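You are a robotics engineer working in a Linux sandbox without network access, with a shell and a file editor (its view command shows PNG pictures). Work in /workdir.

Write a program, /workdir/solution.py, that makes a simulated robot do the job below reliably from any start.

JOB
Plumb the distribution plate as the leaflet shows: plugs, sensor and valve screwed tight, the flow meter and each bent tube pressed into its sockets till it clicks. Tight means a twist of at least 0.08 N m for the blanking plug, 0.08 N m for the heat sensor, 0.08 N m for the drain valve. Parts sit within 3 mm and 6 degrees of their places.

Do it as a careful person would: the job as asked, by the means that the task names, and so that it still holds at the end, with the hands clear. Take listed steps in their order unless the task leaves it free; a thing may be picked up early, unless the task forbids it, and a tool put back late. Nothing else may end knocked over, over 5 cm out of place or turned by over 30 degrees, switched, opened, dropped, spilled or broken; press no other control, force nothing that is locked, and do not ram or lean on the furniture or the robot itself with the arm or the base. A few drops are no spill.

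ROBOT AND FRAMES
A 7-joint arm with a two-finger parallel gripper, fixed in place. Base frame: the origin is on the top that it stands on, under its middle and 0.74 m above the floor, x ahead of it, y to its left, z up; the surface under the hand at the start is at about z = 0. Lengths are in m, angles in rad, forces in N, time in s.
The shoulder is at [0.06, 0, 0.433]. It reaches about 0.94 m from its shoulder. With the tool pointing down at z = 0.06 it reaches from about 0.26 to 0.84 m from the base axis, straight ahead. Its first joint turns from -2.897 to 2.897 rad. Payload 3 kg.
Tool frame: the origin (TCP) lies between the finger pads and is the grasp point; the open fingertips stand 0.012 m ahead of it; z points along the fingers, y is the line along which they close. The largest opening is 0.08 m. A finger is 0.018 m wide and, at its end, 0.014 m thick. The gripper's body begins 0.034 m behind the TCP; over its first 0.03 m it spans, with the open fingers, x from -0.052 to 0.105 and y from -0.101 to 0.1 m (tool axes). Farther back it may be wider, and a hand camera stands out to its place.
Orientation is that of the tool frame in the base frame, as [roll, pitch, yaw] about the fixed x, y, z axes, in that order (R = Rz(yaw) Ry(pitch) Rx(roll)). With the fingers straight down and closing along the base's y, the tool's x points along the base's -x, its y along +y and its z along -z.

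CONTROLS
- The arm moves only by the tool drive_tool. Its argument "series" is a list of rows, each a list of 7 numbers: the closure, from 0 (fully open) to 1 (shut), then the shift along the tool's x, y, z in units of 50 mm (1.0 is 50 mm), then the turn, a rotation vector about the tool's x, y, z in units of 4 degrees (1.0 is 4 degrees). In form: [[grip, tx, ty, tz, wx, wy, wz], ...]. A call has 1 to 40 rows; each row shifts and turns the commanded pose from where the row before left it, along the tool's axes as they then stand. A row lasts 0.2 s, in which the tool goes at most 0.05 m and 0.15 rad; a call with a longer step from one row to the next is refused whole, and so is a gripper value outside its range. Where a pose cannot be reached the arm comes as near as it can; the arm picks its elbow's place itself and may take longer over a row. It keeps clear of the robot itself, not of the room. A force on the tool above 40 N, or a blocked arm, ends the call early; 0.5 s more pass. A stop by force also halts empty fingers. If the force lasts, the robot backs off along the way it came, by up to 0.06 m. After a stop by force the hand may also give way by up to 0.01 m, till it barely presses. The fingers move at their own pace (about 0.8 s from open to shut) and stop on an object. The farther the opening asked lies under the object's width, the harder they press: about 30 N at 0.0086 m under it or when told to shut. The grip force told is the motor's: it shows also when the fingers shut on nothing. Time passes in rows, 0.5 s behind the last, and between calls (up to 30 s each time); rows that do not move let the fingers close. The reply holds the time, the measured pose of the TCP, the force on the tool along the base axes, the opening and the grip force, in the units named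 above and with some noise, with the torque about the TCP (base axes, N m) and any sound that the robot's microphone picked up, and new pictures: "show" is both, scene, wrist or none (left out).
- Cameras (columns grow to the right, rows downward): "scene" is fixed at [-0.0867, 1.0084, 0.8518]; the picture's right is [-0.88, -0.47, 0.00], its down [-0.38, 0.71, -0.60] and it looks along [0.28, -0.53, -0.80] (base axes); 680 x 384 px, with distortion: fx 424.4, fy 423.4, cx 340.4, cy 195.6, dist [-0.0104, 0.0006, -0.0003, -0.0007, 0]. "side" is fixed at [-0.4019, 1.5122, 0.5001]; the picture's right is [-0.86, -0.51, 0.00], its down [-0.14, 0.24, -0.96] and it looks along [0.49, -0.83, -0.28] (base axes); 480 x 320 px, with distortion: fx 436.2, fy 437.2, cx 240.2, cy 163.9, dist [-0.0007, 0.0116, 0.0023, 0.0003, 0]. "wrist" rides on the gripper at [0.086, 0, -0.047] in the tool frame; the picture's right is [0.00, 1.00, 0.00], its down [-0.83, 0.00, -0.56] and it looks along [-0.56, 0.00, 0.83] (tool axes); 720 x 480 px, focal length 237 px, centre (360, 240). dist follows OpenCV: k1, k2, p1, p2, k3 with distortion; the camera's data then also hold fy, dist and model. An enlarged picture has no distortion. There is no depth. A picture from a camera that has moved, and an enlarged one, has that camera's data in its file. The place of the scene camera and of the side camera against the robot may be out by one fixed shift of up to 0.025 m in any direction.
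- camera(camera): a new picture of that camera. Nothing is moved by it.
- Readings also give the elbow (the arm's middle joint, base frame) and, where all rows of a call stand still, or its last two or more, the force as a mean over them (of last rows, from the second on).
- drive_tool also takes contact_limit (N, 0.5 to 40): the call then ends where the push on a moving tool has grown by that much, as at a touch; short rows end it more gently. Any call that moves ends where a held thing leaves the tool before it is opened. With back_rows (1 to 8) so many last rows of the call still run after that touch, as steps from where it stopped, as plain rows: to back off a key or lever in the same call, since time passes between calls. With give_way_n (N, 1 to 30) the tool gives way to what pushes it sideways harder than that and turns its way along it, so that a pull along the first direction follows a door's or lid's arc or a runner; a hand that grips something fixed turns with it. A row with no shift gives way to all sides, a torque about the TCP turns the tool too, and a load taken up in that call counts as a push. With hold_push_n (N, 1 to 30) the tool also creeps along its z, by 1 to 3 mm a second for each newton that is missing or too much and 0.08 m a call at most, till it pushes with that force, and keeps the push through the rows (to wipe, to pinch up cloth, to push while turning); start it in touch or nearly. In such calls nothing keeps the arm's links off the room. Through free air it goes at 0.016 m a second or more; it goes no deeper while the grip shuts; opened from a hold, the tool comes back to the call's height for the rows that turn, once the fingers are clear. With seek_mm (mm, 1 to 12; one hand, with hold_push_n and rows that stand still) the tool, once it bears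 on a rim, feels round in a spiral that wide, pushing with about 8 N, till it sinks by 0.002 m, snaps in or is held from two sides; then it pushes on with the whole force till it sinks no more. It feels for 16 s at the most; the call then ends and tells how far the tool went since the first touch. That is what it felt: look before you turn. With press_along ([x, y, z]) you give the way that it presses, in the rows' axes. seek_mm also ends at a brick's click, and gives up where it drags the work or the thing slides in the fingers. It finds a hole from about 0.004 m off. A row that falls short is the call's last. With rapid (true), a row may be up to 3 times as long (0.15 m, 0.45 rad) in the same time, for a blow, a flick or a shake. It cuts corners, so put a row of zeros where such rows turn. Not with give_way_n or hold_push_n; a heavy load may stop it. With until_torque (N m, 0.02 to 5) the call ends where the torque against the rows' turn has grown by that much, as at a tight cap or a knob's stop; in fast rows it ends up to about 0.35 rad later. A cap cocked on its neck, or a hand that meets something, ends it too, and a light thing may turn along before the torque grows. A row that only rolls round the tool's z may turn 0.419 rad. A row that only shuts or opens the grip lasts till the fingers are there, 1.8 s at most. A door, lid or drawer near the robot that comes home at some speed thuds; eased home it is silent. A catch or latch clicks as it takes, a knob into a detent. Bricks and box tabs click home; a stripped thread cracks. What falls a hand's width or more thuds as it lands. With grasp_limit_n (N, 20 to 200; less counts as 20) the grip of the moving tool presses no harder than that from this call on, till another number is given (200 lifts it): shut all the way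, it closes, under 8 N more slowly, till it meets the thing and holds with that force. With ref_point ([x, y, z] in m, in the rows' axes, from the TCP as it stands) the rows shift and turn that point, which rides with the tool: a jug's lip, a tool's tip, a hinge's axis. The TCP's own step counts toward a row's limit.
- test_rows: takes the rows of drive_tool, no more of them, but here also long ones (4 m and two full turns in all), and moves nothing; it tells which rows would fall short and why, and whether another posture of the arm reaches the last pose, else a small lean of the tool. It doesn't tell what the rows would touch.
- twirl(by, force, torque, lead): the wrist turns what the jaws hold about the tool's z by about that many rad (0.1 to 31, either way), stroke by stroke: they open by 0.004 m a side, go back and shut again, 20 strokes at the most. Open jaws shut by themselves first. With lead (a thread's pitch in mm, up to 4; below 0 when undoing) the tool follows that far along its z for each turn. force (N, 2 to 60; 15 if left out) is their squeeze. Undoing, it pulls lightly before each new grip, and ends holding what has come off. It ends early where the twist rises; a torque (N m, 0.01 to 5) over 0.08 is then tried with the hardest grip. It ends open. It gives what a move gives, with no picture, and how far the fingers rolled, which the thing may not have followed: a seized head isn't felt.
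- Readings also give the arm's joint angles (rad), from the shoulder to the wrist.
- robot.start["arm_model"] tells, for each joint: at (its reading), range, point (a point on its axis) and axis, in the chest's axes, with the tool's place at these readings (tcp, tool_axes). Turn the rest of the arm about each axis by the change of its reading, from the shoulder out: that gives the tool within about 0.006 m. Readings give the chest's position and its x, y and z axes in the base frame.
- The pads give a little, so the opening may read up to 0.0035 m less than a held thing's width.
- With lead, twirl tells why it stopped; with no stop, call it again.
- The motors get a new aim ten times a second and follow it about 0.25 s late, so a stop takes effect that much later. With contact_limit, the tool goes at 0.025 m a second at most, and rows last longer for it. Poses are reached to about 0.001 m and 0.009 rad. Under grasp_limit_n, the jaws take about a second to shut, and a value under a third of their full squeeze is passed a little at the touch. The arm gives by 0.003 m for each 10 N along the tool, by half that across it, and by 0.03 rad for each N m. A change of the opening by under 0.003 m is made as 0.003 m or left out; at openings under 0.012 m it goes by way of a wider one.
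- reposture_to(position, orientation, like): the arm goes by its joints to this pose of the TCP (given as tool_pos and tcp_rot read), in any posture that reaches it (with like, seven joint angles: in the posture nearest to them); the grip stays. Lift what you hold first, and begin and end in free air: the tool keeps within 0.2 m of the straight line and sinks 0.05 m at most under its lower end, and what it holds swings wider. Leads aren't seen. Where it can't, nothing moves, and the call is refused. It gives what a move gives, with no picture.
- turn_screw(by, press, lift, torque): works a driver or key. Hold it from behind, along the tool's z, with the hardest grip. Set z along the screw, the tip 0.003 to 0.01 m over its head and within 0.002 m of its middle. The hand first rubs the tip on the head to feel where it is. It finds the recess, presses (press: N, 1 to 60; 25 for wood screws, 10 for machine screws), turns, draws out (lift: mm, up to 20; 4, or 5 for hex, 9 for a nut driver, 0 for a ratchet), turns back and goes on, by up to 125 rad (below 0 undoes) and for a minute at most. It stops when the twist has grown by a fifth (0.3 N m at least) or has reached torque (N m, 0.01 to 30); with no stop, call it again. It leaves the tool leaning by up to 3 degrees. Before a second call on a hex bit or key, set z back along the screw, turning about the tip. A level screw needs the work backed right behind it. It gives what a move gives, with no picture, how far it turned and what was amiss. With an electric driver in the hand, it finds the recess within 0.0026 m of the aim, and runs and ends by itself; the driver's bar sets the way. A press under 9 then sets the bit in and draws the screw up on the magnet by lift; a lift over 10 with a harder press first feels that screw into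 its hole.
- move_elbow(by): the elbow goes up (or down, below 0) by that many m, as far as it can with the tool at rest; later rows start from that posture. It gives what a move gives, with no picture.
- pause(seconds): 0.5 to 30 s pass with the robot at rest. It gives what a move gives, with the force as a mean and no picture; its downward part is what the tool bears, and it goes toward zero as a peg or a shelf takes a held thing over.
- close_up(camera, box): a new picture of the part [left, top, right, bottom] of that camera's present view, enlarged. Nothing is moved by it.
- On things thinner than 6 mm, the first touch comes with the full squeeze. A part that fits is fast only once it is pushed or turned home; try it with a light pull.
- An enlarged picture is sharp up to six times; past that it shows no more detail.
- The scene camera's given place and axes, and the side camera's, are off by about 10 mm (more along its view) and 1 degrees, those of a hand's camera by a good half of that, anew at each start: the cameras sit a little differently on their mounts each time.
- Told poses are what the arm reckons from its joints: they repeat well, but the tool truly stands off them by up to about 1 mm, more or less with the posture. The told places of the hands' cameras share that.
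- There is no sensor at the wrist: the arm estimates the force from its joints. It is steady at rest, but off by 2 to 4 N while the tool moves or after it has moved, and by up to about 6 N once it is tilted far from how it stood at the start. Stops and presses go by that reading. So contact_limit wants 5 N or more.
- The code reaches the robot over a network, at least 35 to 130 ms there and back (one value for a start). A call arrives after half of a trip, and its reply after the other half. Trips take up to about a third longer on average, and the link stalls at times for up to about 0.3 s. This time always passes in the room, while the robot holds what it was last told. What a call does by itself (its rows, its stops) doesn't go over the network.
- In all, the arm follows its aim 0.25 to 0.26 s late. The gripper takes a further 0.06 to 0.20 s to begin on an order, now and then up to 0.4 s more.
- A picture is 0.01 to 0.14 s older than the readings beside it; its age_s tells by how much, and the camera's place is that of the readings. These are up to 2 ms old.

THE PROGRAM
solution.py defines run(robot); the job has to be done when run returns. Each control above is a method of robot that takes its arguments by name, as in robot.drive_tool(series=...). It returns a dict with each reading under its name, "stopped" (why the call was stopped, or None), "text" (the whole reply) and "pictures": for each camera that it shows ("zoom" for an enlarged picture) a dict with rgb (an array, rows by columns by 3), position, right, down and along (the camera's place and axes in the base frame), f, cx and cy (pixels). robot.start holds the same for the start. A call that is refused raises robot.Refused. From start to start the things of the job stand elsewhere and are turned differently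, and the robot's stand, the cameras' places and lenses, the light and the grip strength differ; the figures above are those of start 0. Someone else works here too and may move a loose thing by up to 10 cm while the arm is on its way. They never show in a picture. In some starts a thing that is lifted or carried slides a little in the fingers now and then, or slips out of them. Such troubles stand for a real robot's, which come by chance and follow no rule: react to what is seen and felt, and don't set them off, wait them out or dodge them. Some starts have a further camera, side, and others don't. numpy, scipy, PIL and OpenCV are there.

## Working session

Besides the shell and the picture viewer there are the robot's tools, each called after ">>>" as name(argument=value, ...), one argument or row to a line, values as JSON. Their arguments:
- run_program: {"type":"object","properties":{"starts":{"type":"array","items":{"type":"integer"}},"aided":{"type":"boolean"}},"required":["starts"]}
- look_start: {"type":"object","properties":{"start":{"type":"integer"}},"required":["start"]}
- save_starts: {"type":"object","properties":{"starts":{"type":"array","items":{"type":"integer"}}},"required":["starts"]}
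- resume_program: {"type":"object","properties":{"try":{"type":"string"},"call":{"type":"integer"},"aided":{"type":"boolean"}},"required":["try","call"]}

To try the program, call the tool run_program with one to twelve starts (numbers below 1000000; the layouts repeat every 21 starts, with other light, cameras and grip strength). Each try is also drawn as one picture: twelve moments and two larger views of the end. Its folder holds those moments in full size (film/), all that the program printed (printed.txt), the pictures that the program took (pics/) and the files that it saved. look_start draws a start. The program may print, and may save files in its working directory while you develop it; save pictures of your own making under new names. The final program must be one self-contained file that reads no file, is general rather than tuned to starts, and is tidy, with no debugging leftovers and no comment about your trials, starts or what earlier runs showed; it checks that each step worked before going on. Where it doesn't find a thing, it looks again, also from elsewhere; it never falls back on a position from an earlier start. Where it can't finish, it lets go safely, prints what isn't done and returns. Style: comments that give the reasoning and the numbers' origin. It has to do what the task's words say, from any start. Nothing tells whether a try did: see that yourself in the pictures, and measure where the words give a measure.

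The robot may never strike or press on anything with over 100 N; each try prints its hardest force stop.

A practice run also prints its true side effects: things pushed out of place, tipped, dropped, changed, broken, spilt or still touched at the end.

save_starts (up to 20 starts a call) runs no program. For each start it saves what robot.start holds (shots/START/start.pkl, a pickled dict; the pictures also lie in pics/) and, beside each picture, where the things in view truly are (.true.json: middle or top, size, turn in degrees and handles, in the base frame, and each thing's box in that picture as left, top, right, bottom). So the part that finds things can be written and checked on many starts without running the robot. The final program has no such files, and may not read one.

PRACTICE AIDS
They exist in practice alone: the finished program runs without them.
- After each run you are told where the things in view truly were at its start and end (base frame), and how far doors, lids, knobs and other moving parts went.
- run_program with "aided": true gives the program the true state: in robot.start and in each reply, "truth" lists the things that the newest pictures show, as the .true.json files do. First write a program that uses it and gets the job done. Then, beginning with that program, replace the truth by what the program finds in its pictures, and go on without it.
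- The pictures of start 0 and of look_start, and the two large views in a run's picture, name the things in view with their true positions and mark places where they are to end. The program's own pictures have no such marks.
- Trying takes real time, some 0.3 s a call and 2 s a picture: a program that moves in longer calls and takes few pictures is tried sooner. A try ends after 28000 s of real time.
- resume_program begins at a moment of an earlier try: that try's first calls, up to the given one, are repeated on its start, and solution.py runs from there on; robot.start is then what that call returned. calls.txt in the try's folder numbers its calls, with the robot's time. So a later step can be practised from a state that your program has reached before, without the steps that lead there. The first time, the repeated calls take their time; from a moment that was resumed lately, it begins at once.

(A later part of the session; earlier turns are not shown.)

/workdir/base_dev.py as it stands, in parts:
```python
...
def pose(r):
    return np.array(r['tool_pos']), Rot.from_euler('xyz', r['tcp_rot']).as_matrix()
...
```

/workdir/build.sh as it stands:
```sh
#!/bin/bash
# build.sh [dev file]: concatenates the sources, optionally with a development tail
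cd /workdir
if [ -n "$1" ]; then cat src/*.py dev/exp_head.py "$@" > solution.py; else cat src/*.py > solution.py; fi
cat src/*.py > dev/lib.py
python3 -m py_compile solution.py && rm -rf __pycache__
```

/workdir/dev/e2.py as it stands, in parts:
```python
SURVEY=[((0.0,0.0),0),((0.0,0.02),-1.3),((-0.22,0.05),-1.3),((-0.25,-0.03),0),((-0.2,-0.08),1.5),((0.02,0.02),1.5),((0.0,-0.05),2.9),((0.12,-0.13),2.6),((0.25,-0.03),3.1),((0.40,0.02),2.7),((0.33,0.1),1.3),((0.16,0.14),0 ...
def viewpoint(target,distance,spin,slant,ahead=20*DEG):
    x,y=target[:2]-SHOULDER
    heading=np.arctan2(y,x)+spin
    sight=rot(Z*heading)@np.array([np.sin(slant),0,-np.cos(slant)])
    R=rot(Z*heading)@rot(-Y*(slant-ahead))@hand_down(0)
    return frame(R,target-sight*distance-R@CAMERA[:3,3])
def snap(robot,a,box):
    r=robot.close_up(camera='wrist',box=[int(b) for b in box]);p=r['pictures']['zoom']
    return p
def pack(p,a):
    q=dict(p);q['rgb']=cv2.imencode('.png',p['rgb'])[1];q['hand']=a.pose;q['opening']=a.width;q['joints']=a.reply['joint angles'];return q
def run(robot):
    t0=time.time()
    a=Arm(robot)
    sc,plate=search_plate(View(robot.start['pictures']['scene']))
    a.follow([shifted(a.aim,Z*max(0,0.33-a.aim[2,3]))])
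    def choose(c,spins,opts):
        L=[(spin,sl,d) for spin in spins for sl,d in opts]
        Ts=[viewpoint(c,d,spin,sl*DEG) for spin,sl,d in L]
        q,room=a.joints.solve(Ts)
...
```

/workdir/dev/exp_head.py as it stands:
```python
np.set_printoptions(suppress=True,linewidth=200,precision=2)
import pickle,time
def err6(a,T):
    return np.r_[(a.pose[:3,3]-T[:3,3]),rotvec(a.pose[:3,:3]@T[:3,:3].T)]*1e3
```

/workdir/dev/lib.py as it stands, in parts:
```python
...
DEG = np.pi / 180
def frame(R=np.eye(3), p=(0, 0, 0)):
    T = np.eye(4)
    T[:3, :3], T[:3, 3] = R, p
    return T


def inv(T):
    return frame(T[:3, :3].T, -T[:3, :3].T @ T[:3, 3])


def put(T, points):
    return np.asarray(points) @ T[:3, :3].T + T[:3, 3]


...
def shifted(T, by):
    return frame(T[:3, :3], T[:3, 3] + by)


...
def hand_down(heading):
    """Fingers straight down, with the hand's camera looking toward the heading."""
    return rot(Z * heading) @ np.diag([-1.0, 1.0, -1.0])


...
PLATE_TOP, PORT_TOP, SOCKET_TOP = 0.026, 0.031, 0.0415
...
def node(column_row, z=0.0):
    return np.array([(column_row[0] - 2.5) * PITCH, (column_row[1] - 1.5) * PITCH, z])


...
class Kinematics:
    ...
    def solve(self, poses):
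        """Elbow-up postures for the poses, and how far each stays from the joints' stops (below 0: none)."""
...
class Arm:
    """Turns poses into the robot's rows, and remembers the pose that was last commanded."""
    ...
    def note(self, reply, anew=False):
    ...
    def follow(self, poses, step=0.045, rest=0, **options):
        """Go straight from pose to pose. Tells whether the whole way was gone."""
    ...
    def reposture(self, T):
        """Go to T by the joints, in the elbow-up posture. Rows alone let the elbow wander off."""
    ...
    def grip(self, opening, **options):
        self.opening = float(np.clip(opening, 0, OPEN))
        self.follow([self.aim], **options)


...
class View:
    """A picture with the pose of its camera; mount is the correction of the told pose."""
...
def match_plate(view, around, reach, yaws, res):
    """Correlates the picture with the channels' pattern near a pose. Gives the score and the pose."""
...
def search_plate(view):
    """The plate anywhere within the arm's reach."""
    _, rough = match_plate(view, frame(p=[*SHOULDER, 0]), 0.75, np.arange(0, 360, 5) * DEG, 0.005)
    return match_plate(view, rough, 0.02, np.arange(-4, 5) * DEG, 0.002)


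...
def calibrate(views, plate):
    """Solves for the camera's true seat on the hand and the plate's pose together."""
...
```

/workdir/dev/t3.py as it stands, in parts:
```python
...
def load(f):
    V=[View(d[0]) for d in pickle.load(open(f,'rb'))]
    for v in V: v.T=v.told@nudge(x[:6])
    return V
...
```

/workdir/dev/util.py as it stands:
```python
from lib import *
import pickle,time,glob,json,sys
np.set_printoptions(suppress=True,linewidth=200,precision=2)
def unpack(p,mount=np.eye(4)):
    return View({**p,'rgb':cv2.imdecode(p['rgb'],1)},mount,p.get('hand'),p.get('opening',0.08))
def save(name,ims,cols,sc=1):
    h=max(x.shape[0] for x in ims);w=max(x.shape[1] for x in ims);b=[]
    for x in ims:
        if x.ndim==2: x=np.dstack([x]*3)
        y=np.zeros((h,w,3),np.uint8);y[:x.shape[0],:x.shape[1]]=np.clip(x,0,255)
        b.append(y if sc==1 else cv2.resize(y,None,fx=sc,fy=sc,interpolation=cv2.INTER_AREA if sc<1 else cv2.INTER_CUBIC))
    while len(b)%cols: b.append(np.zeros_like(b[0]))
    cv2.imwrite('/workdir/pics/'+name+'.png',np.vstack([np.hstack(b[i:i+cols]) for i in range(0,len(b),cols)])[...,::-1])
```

View /workdir/pics/a.png

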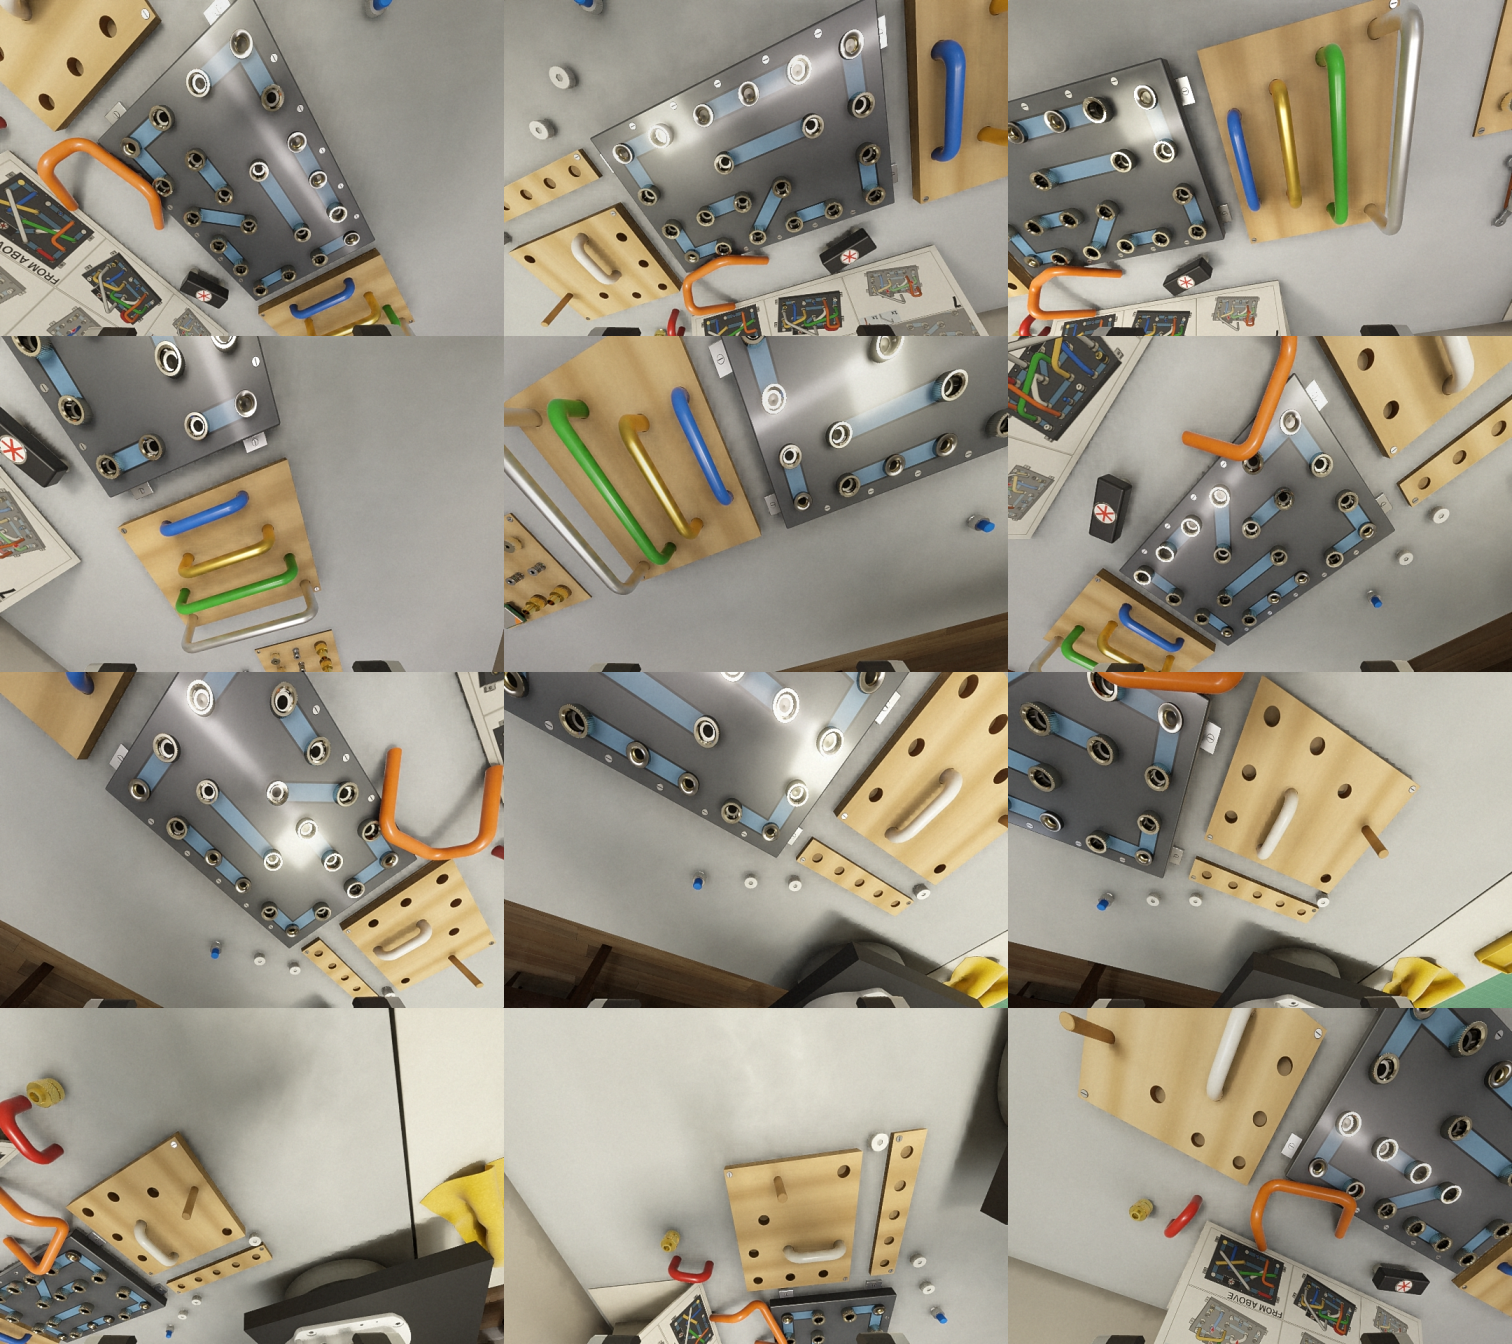

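View /workdir/pics/b.png

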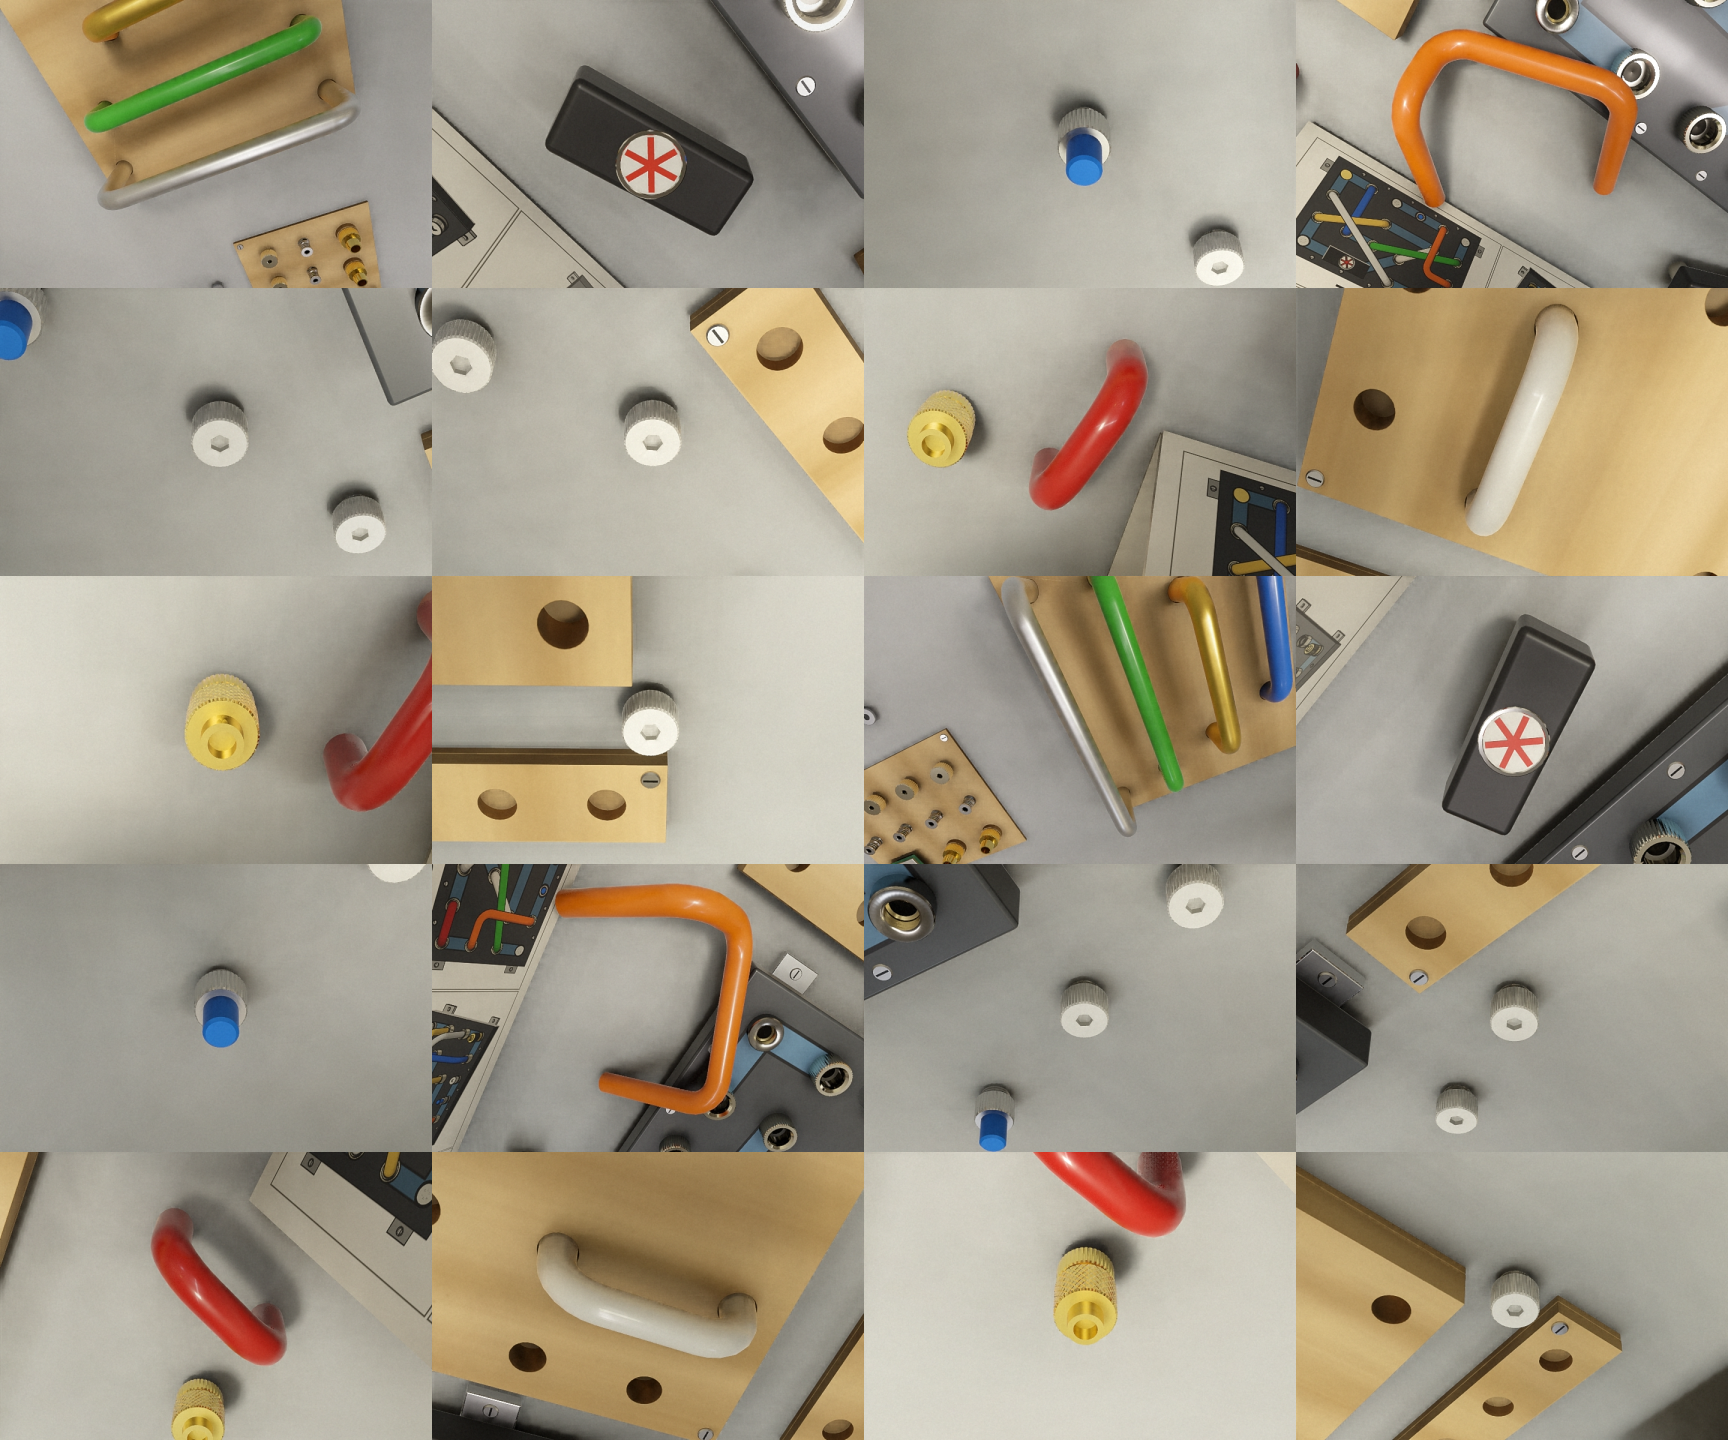

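```bash
cd /workdir/dev && python3 - <<'E'
import pickle
d=pickle.load(open('../runs/012_start5/data.pkl','rb'))
for t in d['truth']: print(t)
print(d['plate'])
E
cd ..; cat tab.py; python3 tab.py 0 21 | cut -c1-400 | head -80
```

```text
{'name': 'blanking plug', 'centre': [0.31, -0.112, 0.008], 'size': [0.019, 0.019, 0.016], 'yaw': -145.0, 'tilt': 0, 'foot_top_z': [0.0, 0.016]}
{'name': 'blanking plug', 'centre': [0.074, -0.225, 0.008], 'size': [0.019, 0.019, 0.016], 'yaw': -176.0, 'tilt': 0, 'foot_top_z': [0.0, 0.016]}
{'name': 'blanking plug', 'centre': [0.251, -0.14, 0.008], 'size': [0.019, 0.019, 0.016], 'yaw': 165.0, 'tilt': 0, 'foot_top_z': [0.0, 0.016]}
{'name': 'heat sensor', 'centre': [0.376, -0.078, 0.014], 'size': [0.018, 0.018, 0.029], 'yaw': -29.0, 'tilt': 0, 'foot_top_z': [0.0, 0.029]}
{'name': 'drain valve', 'centre': [0.165, -0.497, 0.019], 'size': [0.021, 0.021, 0.038], 'yaw': 16.0, 'tilt': 0, 'foot_top_z': [0.0, 0.038]}
{'name': 'flow meter', 'centre': [0.536, -0.42, 0.021], 'size': [0.072, 0.028, 0.042], 'yaw': 19.0, 'tilt': 0, 'foot_top_z': [0.0, 0.042]}
{'name': 'red bent tube', 'centre': [0.215, -0.482, 0.025], 'size': [0.068, 0.014, 0.049], 'yaw': 72.0, 'tilt': 0, 'foot_top_z': [0.0, 0.049]}
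{'name': 'white bent tube', 'centre': [0.2, -0.3, 0.03], 'size': [0.068, 0.068, 0.052], 'yaw': -135.0, 'tilt': 0, 'foot_top_z': [0.004, 0.056]}
{'name': 'blue bent tube', 'centre': [0.66, -0.28, 0.029], 'size': [0.014, 0.118, 0.049], 'yaw': 180.0, 'tilt': 0, 'foot_top_z': [0.004, 0.053]}
{'name': 'gold bent tube', 'centre': [0.709, -0.272, 0.041], 'size': [0.121, 0.069, 0.073], 'yaw': -117.0, 'tilt': 0, 'foot_top_z': [0.004, 0.077]}
{'name': 'green bent tube', 'centre': [0.757, -0.281, 0.04], 'size': [0.171, 0.069, 0.073], 'yaw': -108.0, 'tilt': 0, 'foot_top_z': [0.004, 0.077]}
{'name': 'orange bent tube', 'centre': [0.351, -0.411, 0.034], 'size': [0.07, 0.12, 0.093], 'yaw': 89.0, 'tilt': 56, 'foot_top_z': [-0.039, 0.107]}
{'name': 'silver bent tube', 'centre': [0.804, -0.281, 0.052], 'size': [0.17, 0.119, 0.096], 'yaw': -56.0, 'tilt': 0, 'foot_top_z': [0.004, 0.1]}
{'name': 'leaflet', 'centre': [0.455, -0.574, 0.133], 'size': [0.42, 0.193, 0.265], 'yaw': -180.0, 'tilt': 0, 'foot_top_z': [0.0, 0.265]}
[[-9.99999279e-01  1.09727155e-03 -4.88174731e-04  4.54822269e-01]
 [-1.09723443e-03 -9.99999395e-01 -7.62927579e-05 -2.68517574e-01]
 [-4.88258150e-04 -7.57570608e-05  9.99999878e-01  1.12207222e-04]
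 [ 0.00000000e+00  0.00000000e+00  0.00000000e+00  1.00000000e+00]]
import json,glob,pickle,sys
for s in range(int(sys.argv[1]),int(sys.argv[2])):
    d=pickle.load(open(f'shots/{s}/start.pkl','rb'))
    th={}
    for f in glob.glob(f'shots/{s}/pics/*.true.json'):
        for t in json.load(open(f))['things']:
            th[(t['name'],tuple(t['centre']))]=t
    print('== start',s,d['tool_pos'],d['tcp_rot'],list(d['pictures']),'wf',d['pictures']['wrist']['f'],d['pictures']['scene']['position'])
    for k in sorted(th):
        t=th[k]; print('  %-18s'%t['name'],t['centre'],t['size'],'yaw',t['yaw'],'tilt',t['tilt'],t['foot_top_z'],{a:b for a,b in t.items() if a not in('name','centre','size','yaw','tilt','foot_top_z','box')} or '')
== start 0 [0.3283, 0.3563, 0.2758] [-3.14, -0.002, 3.14] ['scene', 'wrist', 'side'] wf 236.6 [-0.0867  1.0084  0.8518]
  blanking plug      [0.352, 0.007, 0.008] [0.019, 0.019, 0.016] yaw 16.0 tilt 0 [0.0, 0.016] 
  blanking plug      [0.448, 0.339, 0.008] [0.019, 0.019, 0.016] yaw -145.0 tilt 0 [0.0, 0.016] 
  blanking plug      [0.449, 0.419, 0.008] [0.019, 0.019, 0.016] yaw -161.0 tilt 0 [0.0, 0.016] 
  blue bent tube     [0.444, 0.556, 0.025] [0.014, 0.118, 0.049] yaw -9.0 tilt 0 [0.0, 0.049] 
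  drain valve        [0.19, 0.09, 0.024] [0.021, 0.021, 0.038] yaw 90.0 tilt 0 [0.005, 0.043] 
  flow meter         [0.453, 0.231, 0.014] [0.072, 0.028, 0.042] yaw 86.0 tilt 90 [0.0, 0.028] 
  gold bent tube     [0.169, 0.599, 0.037] [0.121, 0.069, 0.073] yaw 1.0 tilt 0 [0.0, 0.073] 
  green bent tube    [0.28, 0.757, 0.04] [0.171, 0.069, 0.073] yaw -18.0 tilt 0 [0.004, 0.077] 
  heat sensor        [0.224, 0.291, 0.014] [0.018, 0.018, 0.029] yaw 17.0 tilt 0 [0.0, 0.029] 
  leaflet            [0.583, 0.418, 0.133] [0.42, 0.193, 0.265] yaw -90.0 tilt 0 [0.0, 0.265] 
  orange bent tube   [0.316, 0.124, 0.051] [0.07, 0.12, 0.093] yaw -90.0 tilt 0 [0.004, 0.097] 
  red bent tube      [0.478, 0.153, 0.025] [0.068, 0.014, 0.049] yaw -45.0 tilt 0 [0.0, 0.049] 
  silver bent tube   [0.281, 0.804, 0.052] [0.17, 0.119, 0.096] yaw 34.0 tilt 0 [0.004, 0.1] 
  white bent tube    [0.054, 0.312, 0.026] [0.068, 0.068, 0.052] yaw 137.0 tilt 0 [0.0, 0.052] 
== start 1 [0.1614, 0.5105, 0.3357] [-3.137, -0.004, 3.135] ['scene', 'wrist', 'side'] wf 236.6 [-0.2918  1.1751  0.624 ]
  blanking plug      [0.05, 0.39, 0.008] [0.019, 0.019, 0.016] yaw 41.0 tilt 0 [0.0, 0.016] 
  blanking plug      [0.101, 0.494, 0.008] [0.019, 0.019, 0.016] yaw 131.0 tilt 0 [0.0, 0.016] 
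  blanking plug      [0.451, 0.322, 0.008] [0.019, 0.019, 0.016] yaw -56.0 tilt 0 [0.0, 0.016] 
  blue bent tube     [0.422, 0.57, 0.025] [0.014, 0.118, 0.049] yaw -7.0 tilt 0 [0.0, 0.049] 
  drain valve        [0.226, 0.284, 0.019] [0.021, 0.021, 0.038] yaw -118.0 tilt 0 [0.0, 0.038] 
  flow meter         [0.439, 0.13, 0.022] [0.072, 0.028, 0.042] yaw 166.0 tilt 2 [0.0, 0.044] 
  gold bent tube     [0.195, 0.596, 0.037] [0.121, 0.069, 0.073] yaw -171.0 tilt 0 [0.0, 0.073] 
  green bent tube    [0.281, 0.757, 0.04] [0.171, 0.069, 0.073] yaw -18.0 tilt 0 [0.004, 0.077] 
  heat sensor        [0.449, 0.27, 0.014] [0.018, 0.018, 0.029] yaw -168.0 tilt 0 [0.0, 0.029] 
  orange bent tube   [0.316, 0.124, 0.051] [0.07, 0.12, 0.093] yaw -90.0 tilt 0 [0.004, 0.097] 
  red bent tube      [0.31, 0.25, 0.029] [0.068, 0.014, 0.049] yaw 0.0 tilt 0 [0.004, 0.053] 
  silver bent tube   [0.281, 0.804, 0.052] [0.17, 0.119, 0.096] yaw 34.0 tilt 0 [0.004, 0.1] 
  white bent tube    [0.3, 0.2, 0.03] [0.068, 0.068, 0.052] yaw -45.0 tilt 0 [0.004, 0.056] 
== start 2 [0.2128, 0.3731, 0.3359] [-3.14, 0.0, -3.14] ['scene', 'wrist', 'side'] wf 236.6 [0.5828 0.7682 0.9119]
  blanking plug      [0.26, -0.219, 0.008] [0.019, 0.019, 0.016] yaw 70.0 tilt 0 [0.0, 0.016] 
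  blanking plug      [0.284, 0.101, 0.008] [0.019, 0.019, 0.016] yaw 139.0 tilt 0 [0.0, 0.016] 
  blanking plug      [0.356, 0.04, 0.008] [0.019, 0.019, 0.016] yaw -29.0 tilt 0 [0.0, 0.016] 
  blue bent tube     [0.665, 0.269, 0.029] [0.014, 0.118, 0.049] yaw -135.0 tilt 0 [0.004, 0.053] 
  drain valve        [0.198, -0.071, 0.024] [0.021, 0.021, 0.038] yaw 45.0 tilt 0 [0.005, 0.043] 
  flow meter         [0.463, -0.176, 0.014] [0.072, 0.028, 0.042] yaw -162.0 tilt 90 [0.0, 0.028] 
  gold bent tube     [0.55, 0.275, 0.037] [0.121, 0.069, 0.073] yaw 144.0 tilt 0 [0.0, 0.073] 
  green bent tube    [0.647, 0.086, 0.036] [0.171, 0.069, 0.073] yaw -143.0 tilt 0 [0.0, 0.073] 
  heat sensor        [0.226, -0.042, 0.02] [0.018, 0.018, 0.029] yaw 45.0 tilt 0 [0.005, 0.034] 
  orange bent tube   [0.311, -0.136, 0.051] [0.07, 0.12, 0.093] yaw -135.0 tilt 0 [0.004, 0.097] 
  red bent tube      [0.366, 0.258, 0.025] [0.068, 0.014, 0.049] yaw 88.0 tilt 0 [0.0, 0.049] 
  silver bent tube   [0.767, 0.369, 0.052] [0.17, 0.119, 0.096] yaw -11.0 tilt 0 [0.004, 0.1] 
  white bent tube    [0.52, -0.054, 0.026] [0.068, 0.068, 0.052] yaw 177.0 tilt 0 [0.0, 0.052] 
== start 3 [0.4574, 0.1627, 0.2947] [3.142, 0.002, 3.141] ['scene', 'wrist', 'side'] wf 236.6 [0.0136 1.0674 0.8623]
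  blanking plug      [0.111, 0.326, 0.008] [0.019, 0.019, 0.016] yaw -39.0 tilt 0 [0.0, 0.016] 
  blanking plug      [0.19, 0.17, 0.013] [0.019, 0.019, 0.016] yaw 90.0 tilt 0 [0.005, 0.021] 
  blanking plug      [0.483, 0.181, 0.008] [0.019, 0.019, 0.016] yaw -37.0 tilt 0 [0.0, 0.016] 
  blue bent tube     [0.28, 0.66, 0.029] [0.014, 0.118, 0.049] yaw -90.0 tilt 0 [0.004, 0.053] 
  drain valve        [0.128, 0.477, 0.019] [0.021, 0.021, 0.038] yaw 87.0 tilt 0 [0.0, 0.038] 
  flow meter         [0.453, 0.049, 0.021] [0.072, 0.028, 0.042] yaw -141.0 tilt 0 [0.0, 0.042] 
  gold bent tube     [0.272, 0.709, 0.041] [0.121, 0.069, 0.073] yaw -27.0 tilt 0 [0.004, 0.077] 
  green bent tube    [0.281, 0.757, 0.04] [0.171, 0.069, 0.073] yaw -18.0 tilt 0 [0.004, 0.077] 
  heat sensor        [0.407, 0.32, 0.014] [0.018, 0.018, 0.029] yaw 39.0 tilt 0 [0.0, 0.029] 
  leaflet            [0.576, 0.444, 0.133] [0.42, 0.193, 0.265] yaw -91.0 tilt 0 [0.0, 0.265] 
  orange bent tube   [0.316, 0.124, 0.051] [0.07, 0.12, 0.093] yaw -90.0 tilt 0 [0.004, 0.097] 
  red bent tube      [0.242, 0.261, 0.025] [0.068, 0.014, 0.049] yaw 75.0 tilt 0 [0.0, 0.049] 
  silver bent tube   [0.281, 0.804, 0.052] [0.17, 0.119, 0.096] yaw 34.0 tilt 0 [0.004, 0.1] 
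  white bent tube    [0.404, 0.402, 0.026] [0.068, 0.068, 0.052] yaw 62.0 tilt 0 [0.0, 0.052] 
== start 4 [0.4951, 0.2616, 0.2636] [-3.141, 0.0, 3.141] ['scene', 'wrist', 'side'] wf 236.6 [-0.1313  0.9898  0.7235]
  blanking plug      [0.085, 0.408, 0.008] [0.019, 0.019, 0.016] yaw 18.0 tilt 0 [0.0, 0.016] 
  blanking plug      [0.406, 0.299, 0.008] [0.019, 0.019, 0.016] yaw 88.0 tilt 0 [0.0, 0.016] 
  blanking plug      [0.443, 0.149, 0.008] [0.019, 0.019, 0.016] yaw -84.0 tilt 0 [0.0, 0.016] 
  blue bent tube     [0.259, 0.517, 0.028] [0.014, 0.118, 0.049] yaw -88.0 tilt 3 [0.0, 0.056] 
  drain valve        [0.19, -0.01, 0.024] [0.021, 0.021, 0.038] yaw 90.0 tilt 0 [0.005, 0.043] 
  flow meter         [0.427, 0.374, 0.021] [0.072, 0.028, 0.042] yaw 153.0 tilt 0 [0.0, 0.042] 
  gold bent tube     [0.272, 0.609, 0.041] [0.121, 0.069, 0.073] yaw -27.0 tilt 0 [0.004, 0.077] 
  green bent tube    [0.28, 0.657, 0.04] [0.171, 0.069, 0.073] yaw -18.0 tilt 0 [0.004, 0.077] 
  heat sensor        [0.458, 0.113, 0.014] [0.018, 0.018, 0.029] yaw 0.0 tilt 0 [0.0, 0.029] 
  leaflet            [0.581, 0.366, 0.133] [0.42, 0.193, 0.265] yaw -90.0 tilt 0 [0.0, 0.265] 
  orange bent tube   [0.316, 0.024, 0.051] [0.07, 0.12, 0.093] yaw -90.0 tilt 0 [0.004, 0.097] 
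  red bent tube      [0.126, 0.297, 0.025] [0.068, 0.014, 0.049] yaw -72.0 tilt 0 [0.0, 0.049] 
  silver bent tube   [0.281, 0.704, 0.052] [0.17, 0.119, 0.096] yaw 34.0 tilt 0 [0.004, 0.1] 
  white bent tube    [0.403, 0.23, 0.026] [0.068, 0.068, 0.052] yaw -174.0 tilt 0 [0.0, 0.052] 
== start 5 [0.1937, -0.5123, 0.3544] [3.142, 0.0, 3.141] ['scene', 'wrist', 'side'] wf 236.6 [1.149  0.148  0.7119]
  blanking plug      [0.074, -0.225, 0.008] [0.019, 0.019, 0.016] yaw -176.0 tilt 0 [0.0, 0.016] 
  blanking plug      [0.251, -0.14, 0.008] [0.019, 0.019, 0.016] yaw 165.0 tilt 0 [0.0, 0.016] 
  blanking plug      [0.31, -0.112, 0.008] [0.019, 0.019, 0.016] yaw -145.0 tilt 0 [0.0, 0.016] 
  blue bent tube     [0.66, -0.28, 0.029] [0.014, 0.118, 0.049] yaw 180.0 tilt 0 [0.004, 0.053] 
  drain valve        [0.165, -0.497, 0.019] [0.021, 0.021, 0.038] yaw 16.0 tilt 0 [0.0, 0.038] 
  flow meter         [0.536, -0.42, 0.021] [0.072, 0.028, 0.042] yaw 19.0 tilt 0 [0.0, 0.042] Traceback (most recent call last):
  File "/workdir/tab.py", line 10, in <module>
    t=th[k]; print('  %-18s'%t['name'],t['centre'],t['size'],'yaw',t['yaw'],'tilt',t['tilt'],t['foot_top_z'],{a:b for a,b in t.items() if a not in('name','centre','size','yaw','tilt','foot_top_z','box')} or '')
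             ~~~~~^^^^^^^^^^^^^^^^^^^^^^^^^^^^^^^^^^^^^^^^^^^^^^^^^^^^^^^^^^^^^^^^^^^^^^^^^^^^^^^^^^^^^^^^^^^^^^^^^^^^^^^^^^^^^^^^^^^^^^^^^^^^^^^^^^^^^^^^^^^^^^^^^^^^^^^^^^^^^^^^^^^^^^^^^^^^^^^^^^^^^^^^^^^^^^^^
BrokenPipeError: [Errno 32] Broken pipe
```

```bash
cd /workdir && python3 - <<'E'
import re
s=open('dev/e2.py').read()
head=s[:s.index('def run(robot)')]
head+='''
def calib(robot,a,n=7):
    sc,plate=search_plate(View(robot.start['pictures']['scene']))
    a.follow([shifted(a.aim,Z*max(0,0.33-a.aim[2,3]))])
    def choose(c,spins,opts):
        L=[(spin,sl,d) for spin in spins for sl,d in opts]
        Ts=[viewpoint(c,d,spin,sl*DEG) for spin,sl,d in L]
        q,room=a.joints.solve(Ts)
        for T,r,l in zip(Ts,room,L):
            cam=put(inv(plate),put(T,[[0.115,0,-0.05],[0,.1,-.03],[0,-.1,-.03],[0,0,0]]))
            if (cam[:,1]>0.17+0.53*cam[:,2]).any() or r<0.1: continue
            if a.reposture(T): return l
    choose(plate[:3,3],(0,),[(20,.4)])
    sc,plate=match_plate(View(snap(robot,a,[120,0,600,320])),plate,0.1,np.arange(-6,7)*DEG,0.003)
    pics=[]
    for k,(xy,spin) in enumerate(SURVEY[:n]):
        l=choose(put(plate,[*xy,0]),(spin,spin+0.4,spin+0.8),((20,.34),(30,.36),(10,.34),(40,.4)))
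        if l: pics.append(pack(snap(robot,a,[120,0,600,320]),a))
    V=[View({**p,'rgb':cv2.imdecode(p['rgb'],1)}) for p in pics]
    mount,plate=calibrate(V,plate)
    print('mount=np.array(%s)\\nplate=np.array(%s)'%(np.round(mount,6).tolist(),np.round(plate,6).tolist()))
    return mount,plate,pics
def say(a,tag):
    r=a.reply
    print(tag,'t',r['t'],'p',a.pose[:3,3]*1e3,'F',a.force,'T',np.array(r['ft_torque']),'w %.1f'%(a.width*1e3),'gf',r['gripper_force'],'stop',r['stopped'],{k:v for k,v in r.items() if 'sound' in k})
'''
open('dev/common.py','w').write(head)
E
cat > dev/e3.py <<'E'
def run(robot):
    a=Arm(robot)
    mount,plate,pics=calib(robot,a)
    th=robot.start['truth']
    out=[]
    def inhand(name):
        out.append((name,pack(snap(robot,a,[360-105,300,360+105,440]),a)))
    def hd(p,spin=0): return frame(hand_down(np.arctan2(p[1],p[0]-.06)+spin),p)
    plug=[t for t in th if t['name']=='blanking plug' and t['centre'][0]>0.4][0]
    G=hd([*plug['centre'][:2],0.016-0.007+0.012])
    a.reposture(shifted(G,Z*0.15)); a.grip(0.035)
    a.follow([shifted(G,Z*0.03)],rest=2); inhand('above')
    a.follow([G],rest=2,contact_limit=8); say(a,'down'); inhand('down')
    a.grip(0); say(a,'shut'); print(a.reply['text']); inhand('shut')
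    a.follow([shifted(G,Z*0.1)],rest=2); say(a,'up'); inhand('up')
    P=hd(put(plate,node((5,3),PORT_TOP))+Z*(0.021+0.004))
    a.follow([shifted(P,Z*0.08),P],rest=2); say(a,'over'); inhand('over')
    a.follow([shifted(P,-Z*0.016)],step=0.002,rest=2,contact_limit=6); say(a,'touch'); inhand('touch');print(a.reply['text'])
    r=a.note(robot.twirl(by=6.3,lead=1.0),anew=True); print(r['text']); print(r.keys()); inhand('twirl')
    r=a.note(robot.twirl(by=20,lead=1.0,torque=0.15),anew=True); print(r['text']); inhand('twirl2')
    pickle.dump(dict(pics=pics,out=out,mount=mount,plate=plate,truth=th),open('data.pkl','wb'))
E
./build.sh dev/common.py dev/e3.py
```

```text
(no output)
```

>>> run_program(
  starts=[1],
  aided=true,
)

```text
start 1: the program ran to its end; ended at 120 s after 35 calls; force stops 0; side effects: none; picture: runs/013_start1/film.png
truly, at the start (base frame, m): blanking plug middle [0.101, 0.494, 0.008], turned 131.0 degrees; blanking plug middle [0.451, 0.322, 0.008], turned -56.0 degrees; blanking plug middle [0.05, 0.39, 0.008], turned 41.0 degrees; heat sensor middle [0.449, 0.27, 0.014], turned -168.0 degrees; drain valve middle [0.226, 0.284, 0.019], turned -118.0 degrees; flow meter middle [0.439, 0.13, 0.022], turned 166.0 degrees; red bent tube middle [0.31, 0.25, 0.029], turned 0.0 degrees; white bent tube middle [0.3, 0.2, 0.03], turned -45.0 degrees; blue bent tube middle [0.422, 0.57, 0.025], turned -7.0 degrees; gold bent tube middle [0.195, 0.596, 0.037], turned -171.0 degrees; green bent tube middle [0.281, 0.757, 0.04], turned -18.0 degrees; orange bent tube middle [0.316, 0.124, 0.051], turned -90.0 degrees; silver bent tube middle [0.281, 0.804, 0.052], turned 34.0 degrees
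truly, at the end (base frame, m): blanking plug middle [0.101, 0.494, 0.008], turned 131.0 degrees; blanking plug middle [0.345, 0.33, 0.037], turned -46.0 degrees; blanking plug middle [0.05, 0.39, 0.008], turned 41.0 degrees; heat sensor middle [0.449, 0.27, 0.014], turned -168.0 degrees; drain valve middle [0.226, 0.284, 0.019], turned -118.0 degrees; flow meter middle [0.439, 0.13, 0.022], turned 166.0 degrees; red bent tube middle [0.31, 0.25, 0.029], turned 0.0 degrees; white bent tube middle [0.3, 0.2, 0.03], turned -45.0 degrees; blue bent tube middle [0.422, 0.57, 0.025], turned -7.0 degrees; gold bent tube middle [0.195, 0.596, 0.037], turned -171.0 degrees; green bent tube middle [0.281, 0.757, 0.04], turned -18.0 degrees; orange bent tube middle [0.316, 0.124, 0.051], turned -90.0 degrees; silver bent tube middle [0.281, 0.804, 0.052], turned 34.0 degrees; leaflet middle [0.582, 0.468, 0.133], turned -88.0 degrees
p_width: 0.0172
gripper_force: 32.2
joint angles: [0.709, 0.785, -0.017, 2.215, -0.009, 0.143, 0.019]
elbow: [0.2749, 0.1821, 0.598]
joints allow a turn about the tool's z of: [2.793, -4.538]
chest position: [-0.0, -0.0001, 0.4329]
chest axes: [[1.0, 0.0, 0.0], [0.0, 1.0, 0.0], [0.0, 0.0, 1.0]]
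up t 33.6 p [451.1 322.  121. ] F [ 0.84  0.94 -1.  ] T [-0.14  0.14 -0.11] w 17.2 gf 31.7 stop None {}
over t 35.6 p [343.9 327.8  55.5] F [ 2.89 -1.93 -2.76] T [-0.02 -0.14 -0.04] w 17.2 gf 32.1 stop None {}
touch t 36.7 p [343.9 327.8  55.5] F [ 1.2 -2.6 -1. ] T [ 0.02 -0.08  0.  ] w 17.2 gf 31.7 stop stopped in row 2: the force on the tool changed by as much as was asked; the commanded pose now lies on the row's line, as far along as the tool got {}
t: 36.7
tool_pos: [0.3439, 0.3278, 0.0555]
tcp_rot: [-3.138, 0.002, -2.281]
ft_force: [1.2, -2.6, -1.0]
ft_torque: [0.02, -0.08, 0.0]
grip_width: 0.0172
gripper_force: 31.7
joint angles: [0.843, 0.614, -0.002, 2.491, -0.091, 0.033, 0.072]
elbow: [0.2259, 0.1859, 0.644]
joints allow a turn about the tool's z of: [2.967, -4.538]
chest position: [-0.0, -0.0001, 0.4329]
chest axes: [[1.0, 0.0, 0.0], [0.0, 1.0, 0.0], [0.0, 0.0, 1.0]]
stopped in row 2: the force on the tool changed by as much as was asked; the commanded pose now lies on the row's line, as far along as the tool got
t: 64.4
tool_pos: [0.3455, 0.3295, 0.0549]
tcp_rot: [3.138, -0.002, -2.302]
ft_force: [0.2, 2.7, 0.6]
mean force: [0.13, 2.73, 0.61]
ft_torque: [-0.41, -0.01, 0.07]
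grip_width: 0.0285
gripper_force: 0.0
joint angles: [0.824, 0.62, 0.012, 2.482, -0.089, 0.042, 0.084]
elbow: [0.2291, 0.1851, 0.6418]
chest position: [-0.0, -0.0001, 0.4329]
chest axes: [[1.0, 0.0, 0.0], [0.0, 1.0, 0.0], [0.0, 0.0, 1.0]]
fingers rolled: 6.301
strokes: 4
dict_keys(['stopped', 'text', 't', 'tool_pos', 'tcp_rot', 'ft_force', 'mean force', 'ft_torque', 'grip_width', 'gripper_force', 'joint angles', 'elbow', 'chest position', 'chest axes', 'fingers rolled', 'strokes', 'truth', 'pictures'])
t: 120.3
tool_pos: [0.3454, 0.3294, 0.0534]
tcp_rot: [-3.14, 0.0, -2.21]
ft_force: [1.2, 1.4, 0.4]
mean force: [1.26, 1.42, 0.49]
ft_torque: [-0.11, 0.2, 0.01]
grip_width: 0.0285
gripper_force: 0.0
joint angles: [0.827, 0.625, 0.003, 2.48, -0.136, 0.035, 0.033]
elbow: [0.2299, 0.186, 0.6411]
chest position: [-0.0, -0.0001, 0.4329]
chest axes: [[1.0, 0.0, 0.0], [0.0, 1.0, 0.0], [0.0, 0.0, 1.0]]
fingers rolled: 12.113
strokes: 7
stopped: the twist at the wrist rose to the torque asked for
```

```bash
cd /workdir/dev && grep -v '^joint\|^chest\|^elbow' ../runs/013_start1/printed.txt | head -20; cat ../runs/013_start1/calls.txt | tail -22 | cut -c1-150; cat > v2.py <<'E'
from util import *
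d=pickle.load(open(sys.argv[1]+'/data.pkl','rb'))
print([n for n,p in d['out']])
save('a',[unpack(p).rgb for n,p in d['out']],int(sys.argv[2]),float(sys.argv[3]))
E
python3 v2.py ../runs/013_start1 3 0.7
```

```text
mount=np.array([[0.999964, 0.001486, 0.008387, 0.004825], [-0.001566, 0.999953, 0.009522, 0.002938], [-0.008372, -0.009534, 0.999919, -0.011393], [0.0, 0.0, 0.0, 1.0]])
plate=np.array([[-0.000493, 1.0, 0.000143, 0.267486], [-1.0, -0.000493, 0.000547, 0.454557], [0.000547, -0.000142, 1.0, -6.6e-05], [0.0, 0.0, 0.0, 1.0]])
down t 30.7 p [450.9 321.   22.7] F [-0.4   1.29  3.52] T [ 0.   -0.19  0.03] w 34.7 gf 0.0 stop stopped in row 3: the force on the tool changed by as much as was asked; the commanded pose now lies on the row's line, as far along as the tool got {}
shut t 31.9 p [450.9 320.9  22.7] F [-1.66  0.45 -0.44] T [-0.01 -0.19  0.02] w 17.2 gf 32.2 stop None {}
t: 31.9
tool_pos: [0.4509, 0.3209, 0.0227]
tcp_rot: [-3.128, -0.002, -2.456]
ft_force: [-1.6, 0.4, -0.4]
mean force: [-1.66, 0.45, -0.44]
ft_torque: [-0.01, -0.19, 0.02]
grip_width: 0.0172
gripper_force: 32.2
up t 33.6 p [451.1 322.  121. ] F [ 0.84  0.94 -1.  ] T [-0.14  0.14 -0.11] w 17.2 gf 31.7 stop None {}
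over t 35.6 p [343.9 327.8  55.5] F [ 2.89 -1.93 -2.76] T [-0.02 -0.14 -0.04] w 17.2 gf 32.1 stop None {}
touch t 36.7 p [343.9 327.8  55.5] F [ 1.2 -2.6 -1. ] T [ 0.02 -0.08  0.  ] w 17.2 gf 31.7 stop stopped in row 2: the force on the tool changed by as much as was asked; the commanded pose now lies on the row's line, as far along as the tool got {}
t: 36.7
tool_pos: [0.3439, 0.3278, 0.0555]
tcp_rot: [-3.138, 0.002, -2.281]
ft_force: [1.2, -2.6, -1.0]
ft_torque: [0.02, -0.08, 0.0]
14 17.3 s reposture_to
15 17.4 s close_up
16 20.0 s reposture_to
17 20.1 s close_up
18 25.8 s reposture_to
19 27.0 s drive_tool
20 28.6 s drive_tool
21 28.6 s close_up
22 30.7 s drive_tool
23 30.8 s close_up
24 31.9 s drive_tool
25 32.0 s close_up
26 33.6 s drive_tool
27 33.6 s close_up
28 35.6 s drive_tool
29 35.6 s close_up
30 36.7 s drive_tool
31 36.7 s close_up
32 64.4 s twirl
33 64.4 s close_up
34 120.3 s twirl
35 120.4 s close_up
['above', 'down', 'shut', 'up', 'over', 'touch', 'twirl', 'twirl2']
```

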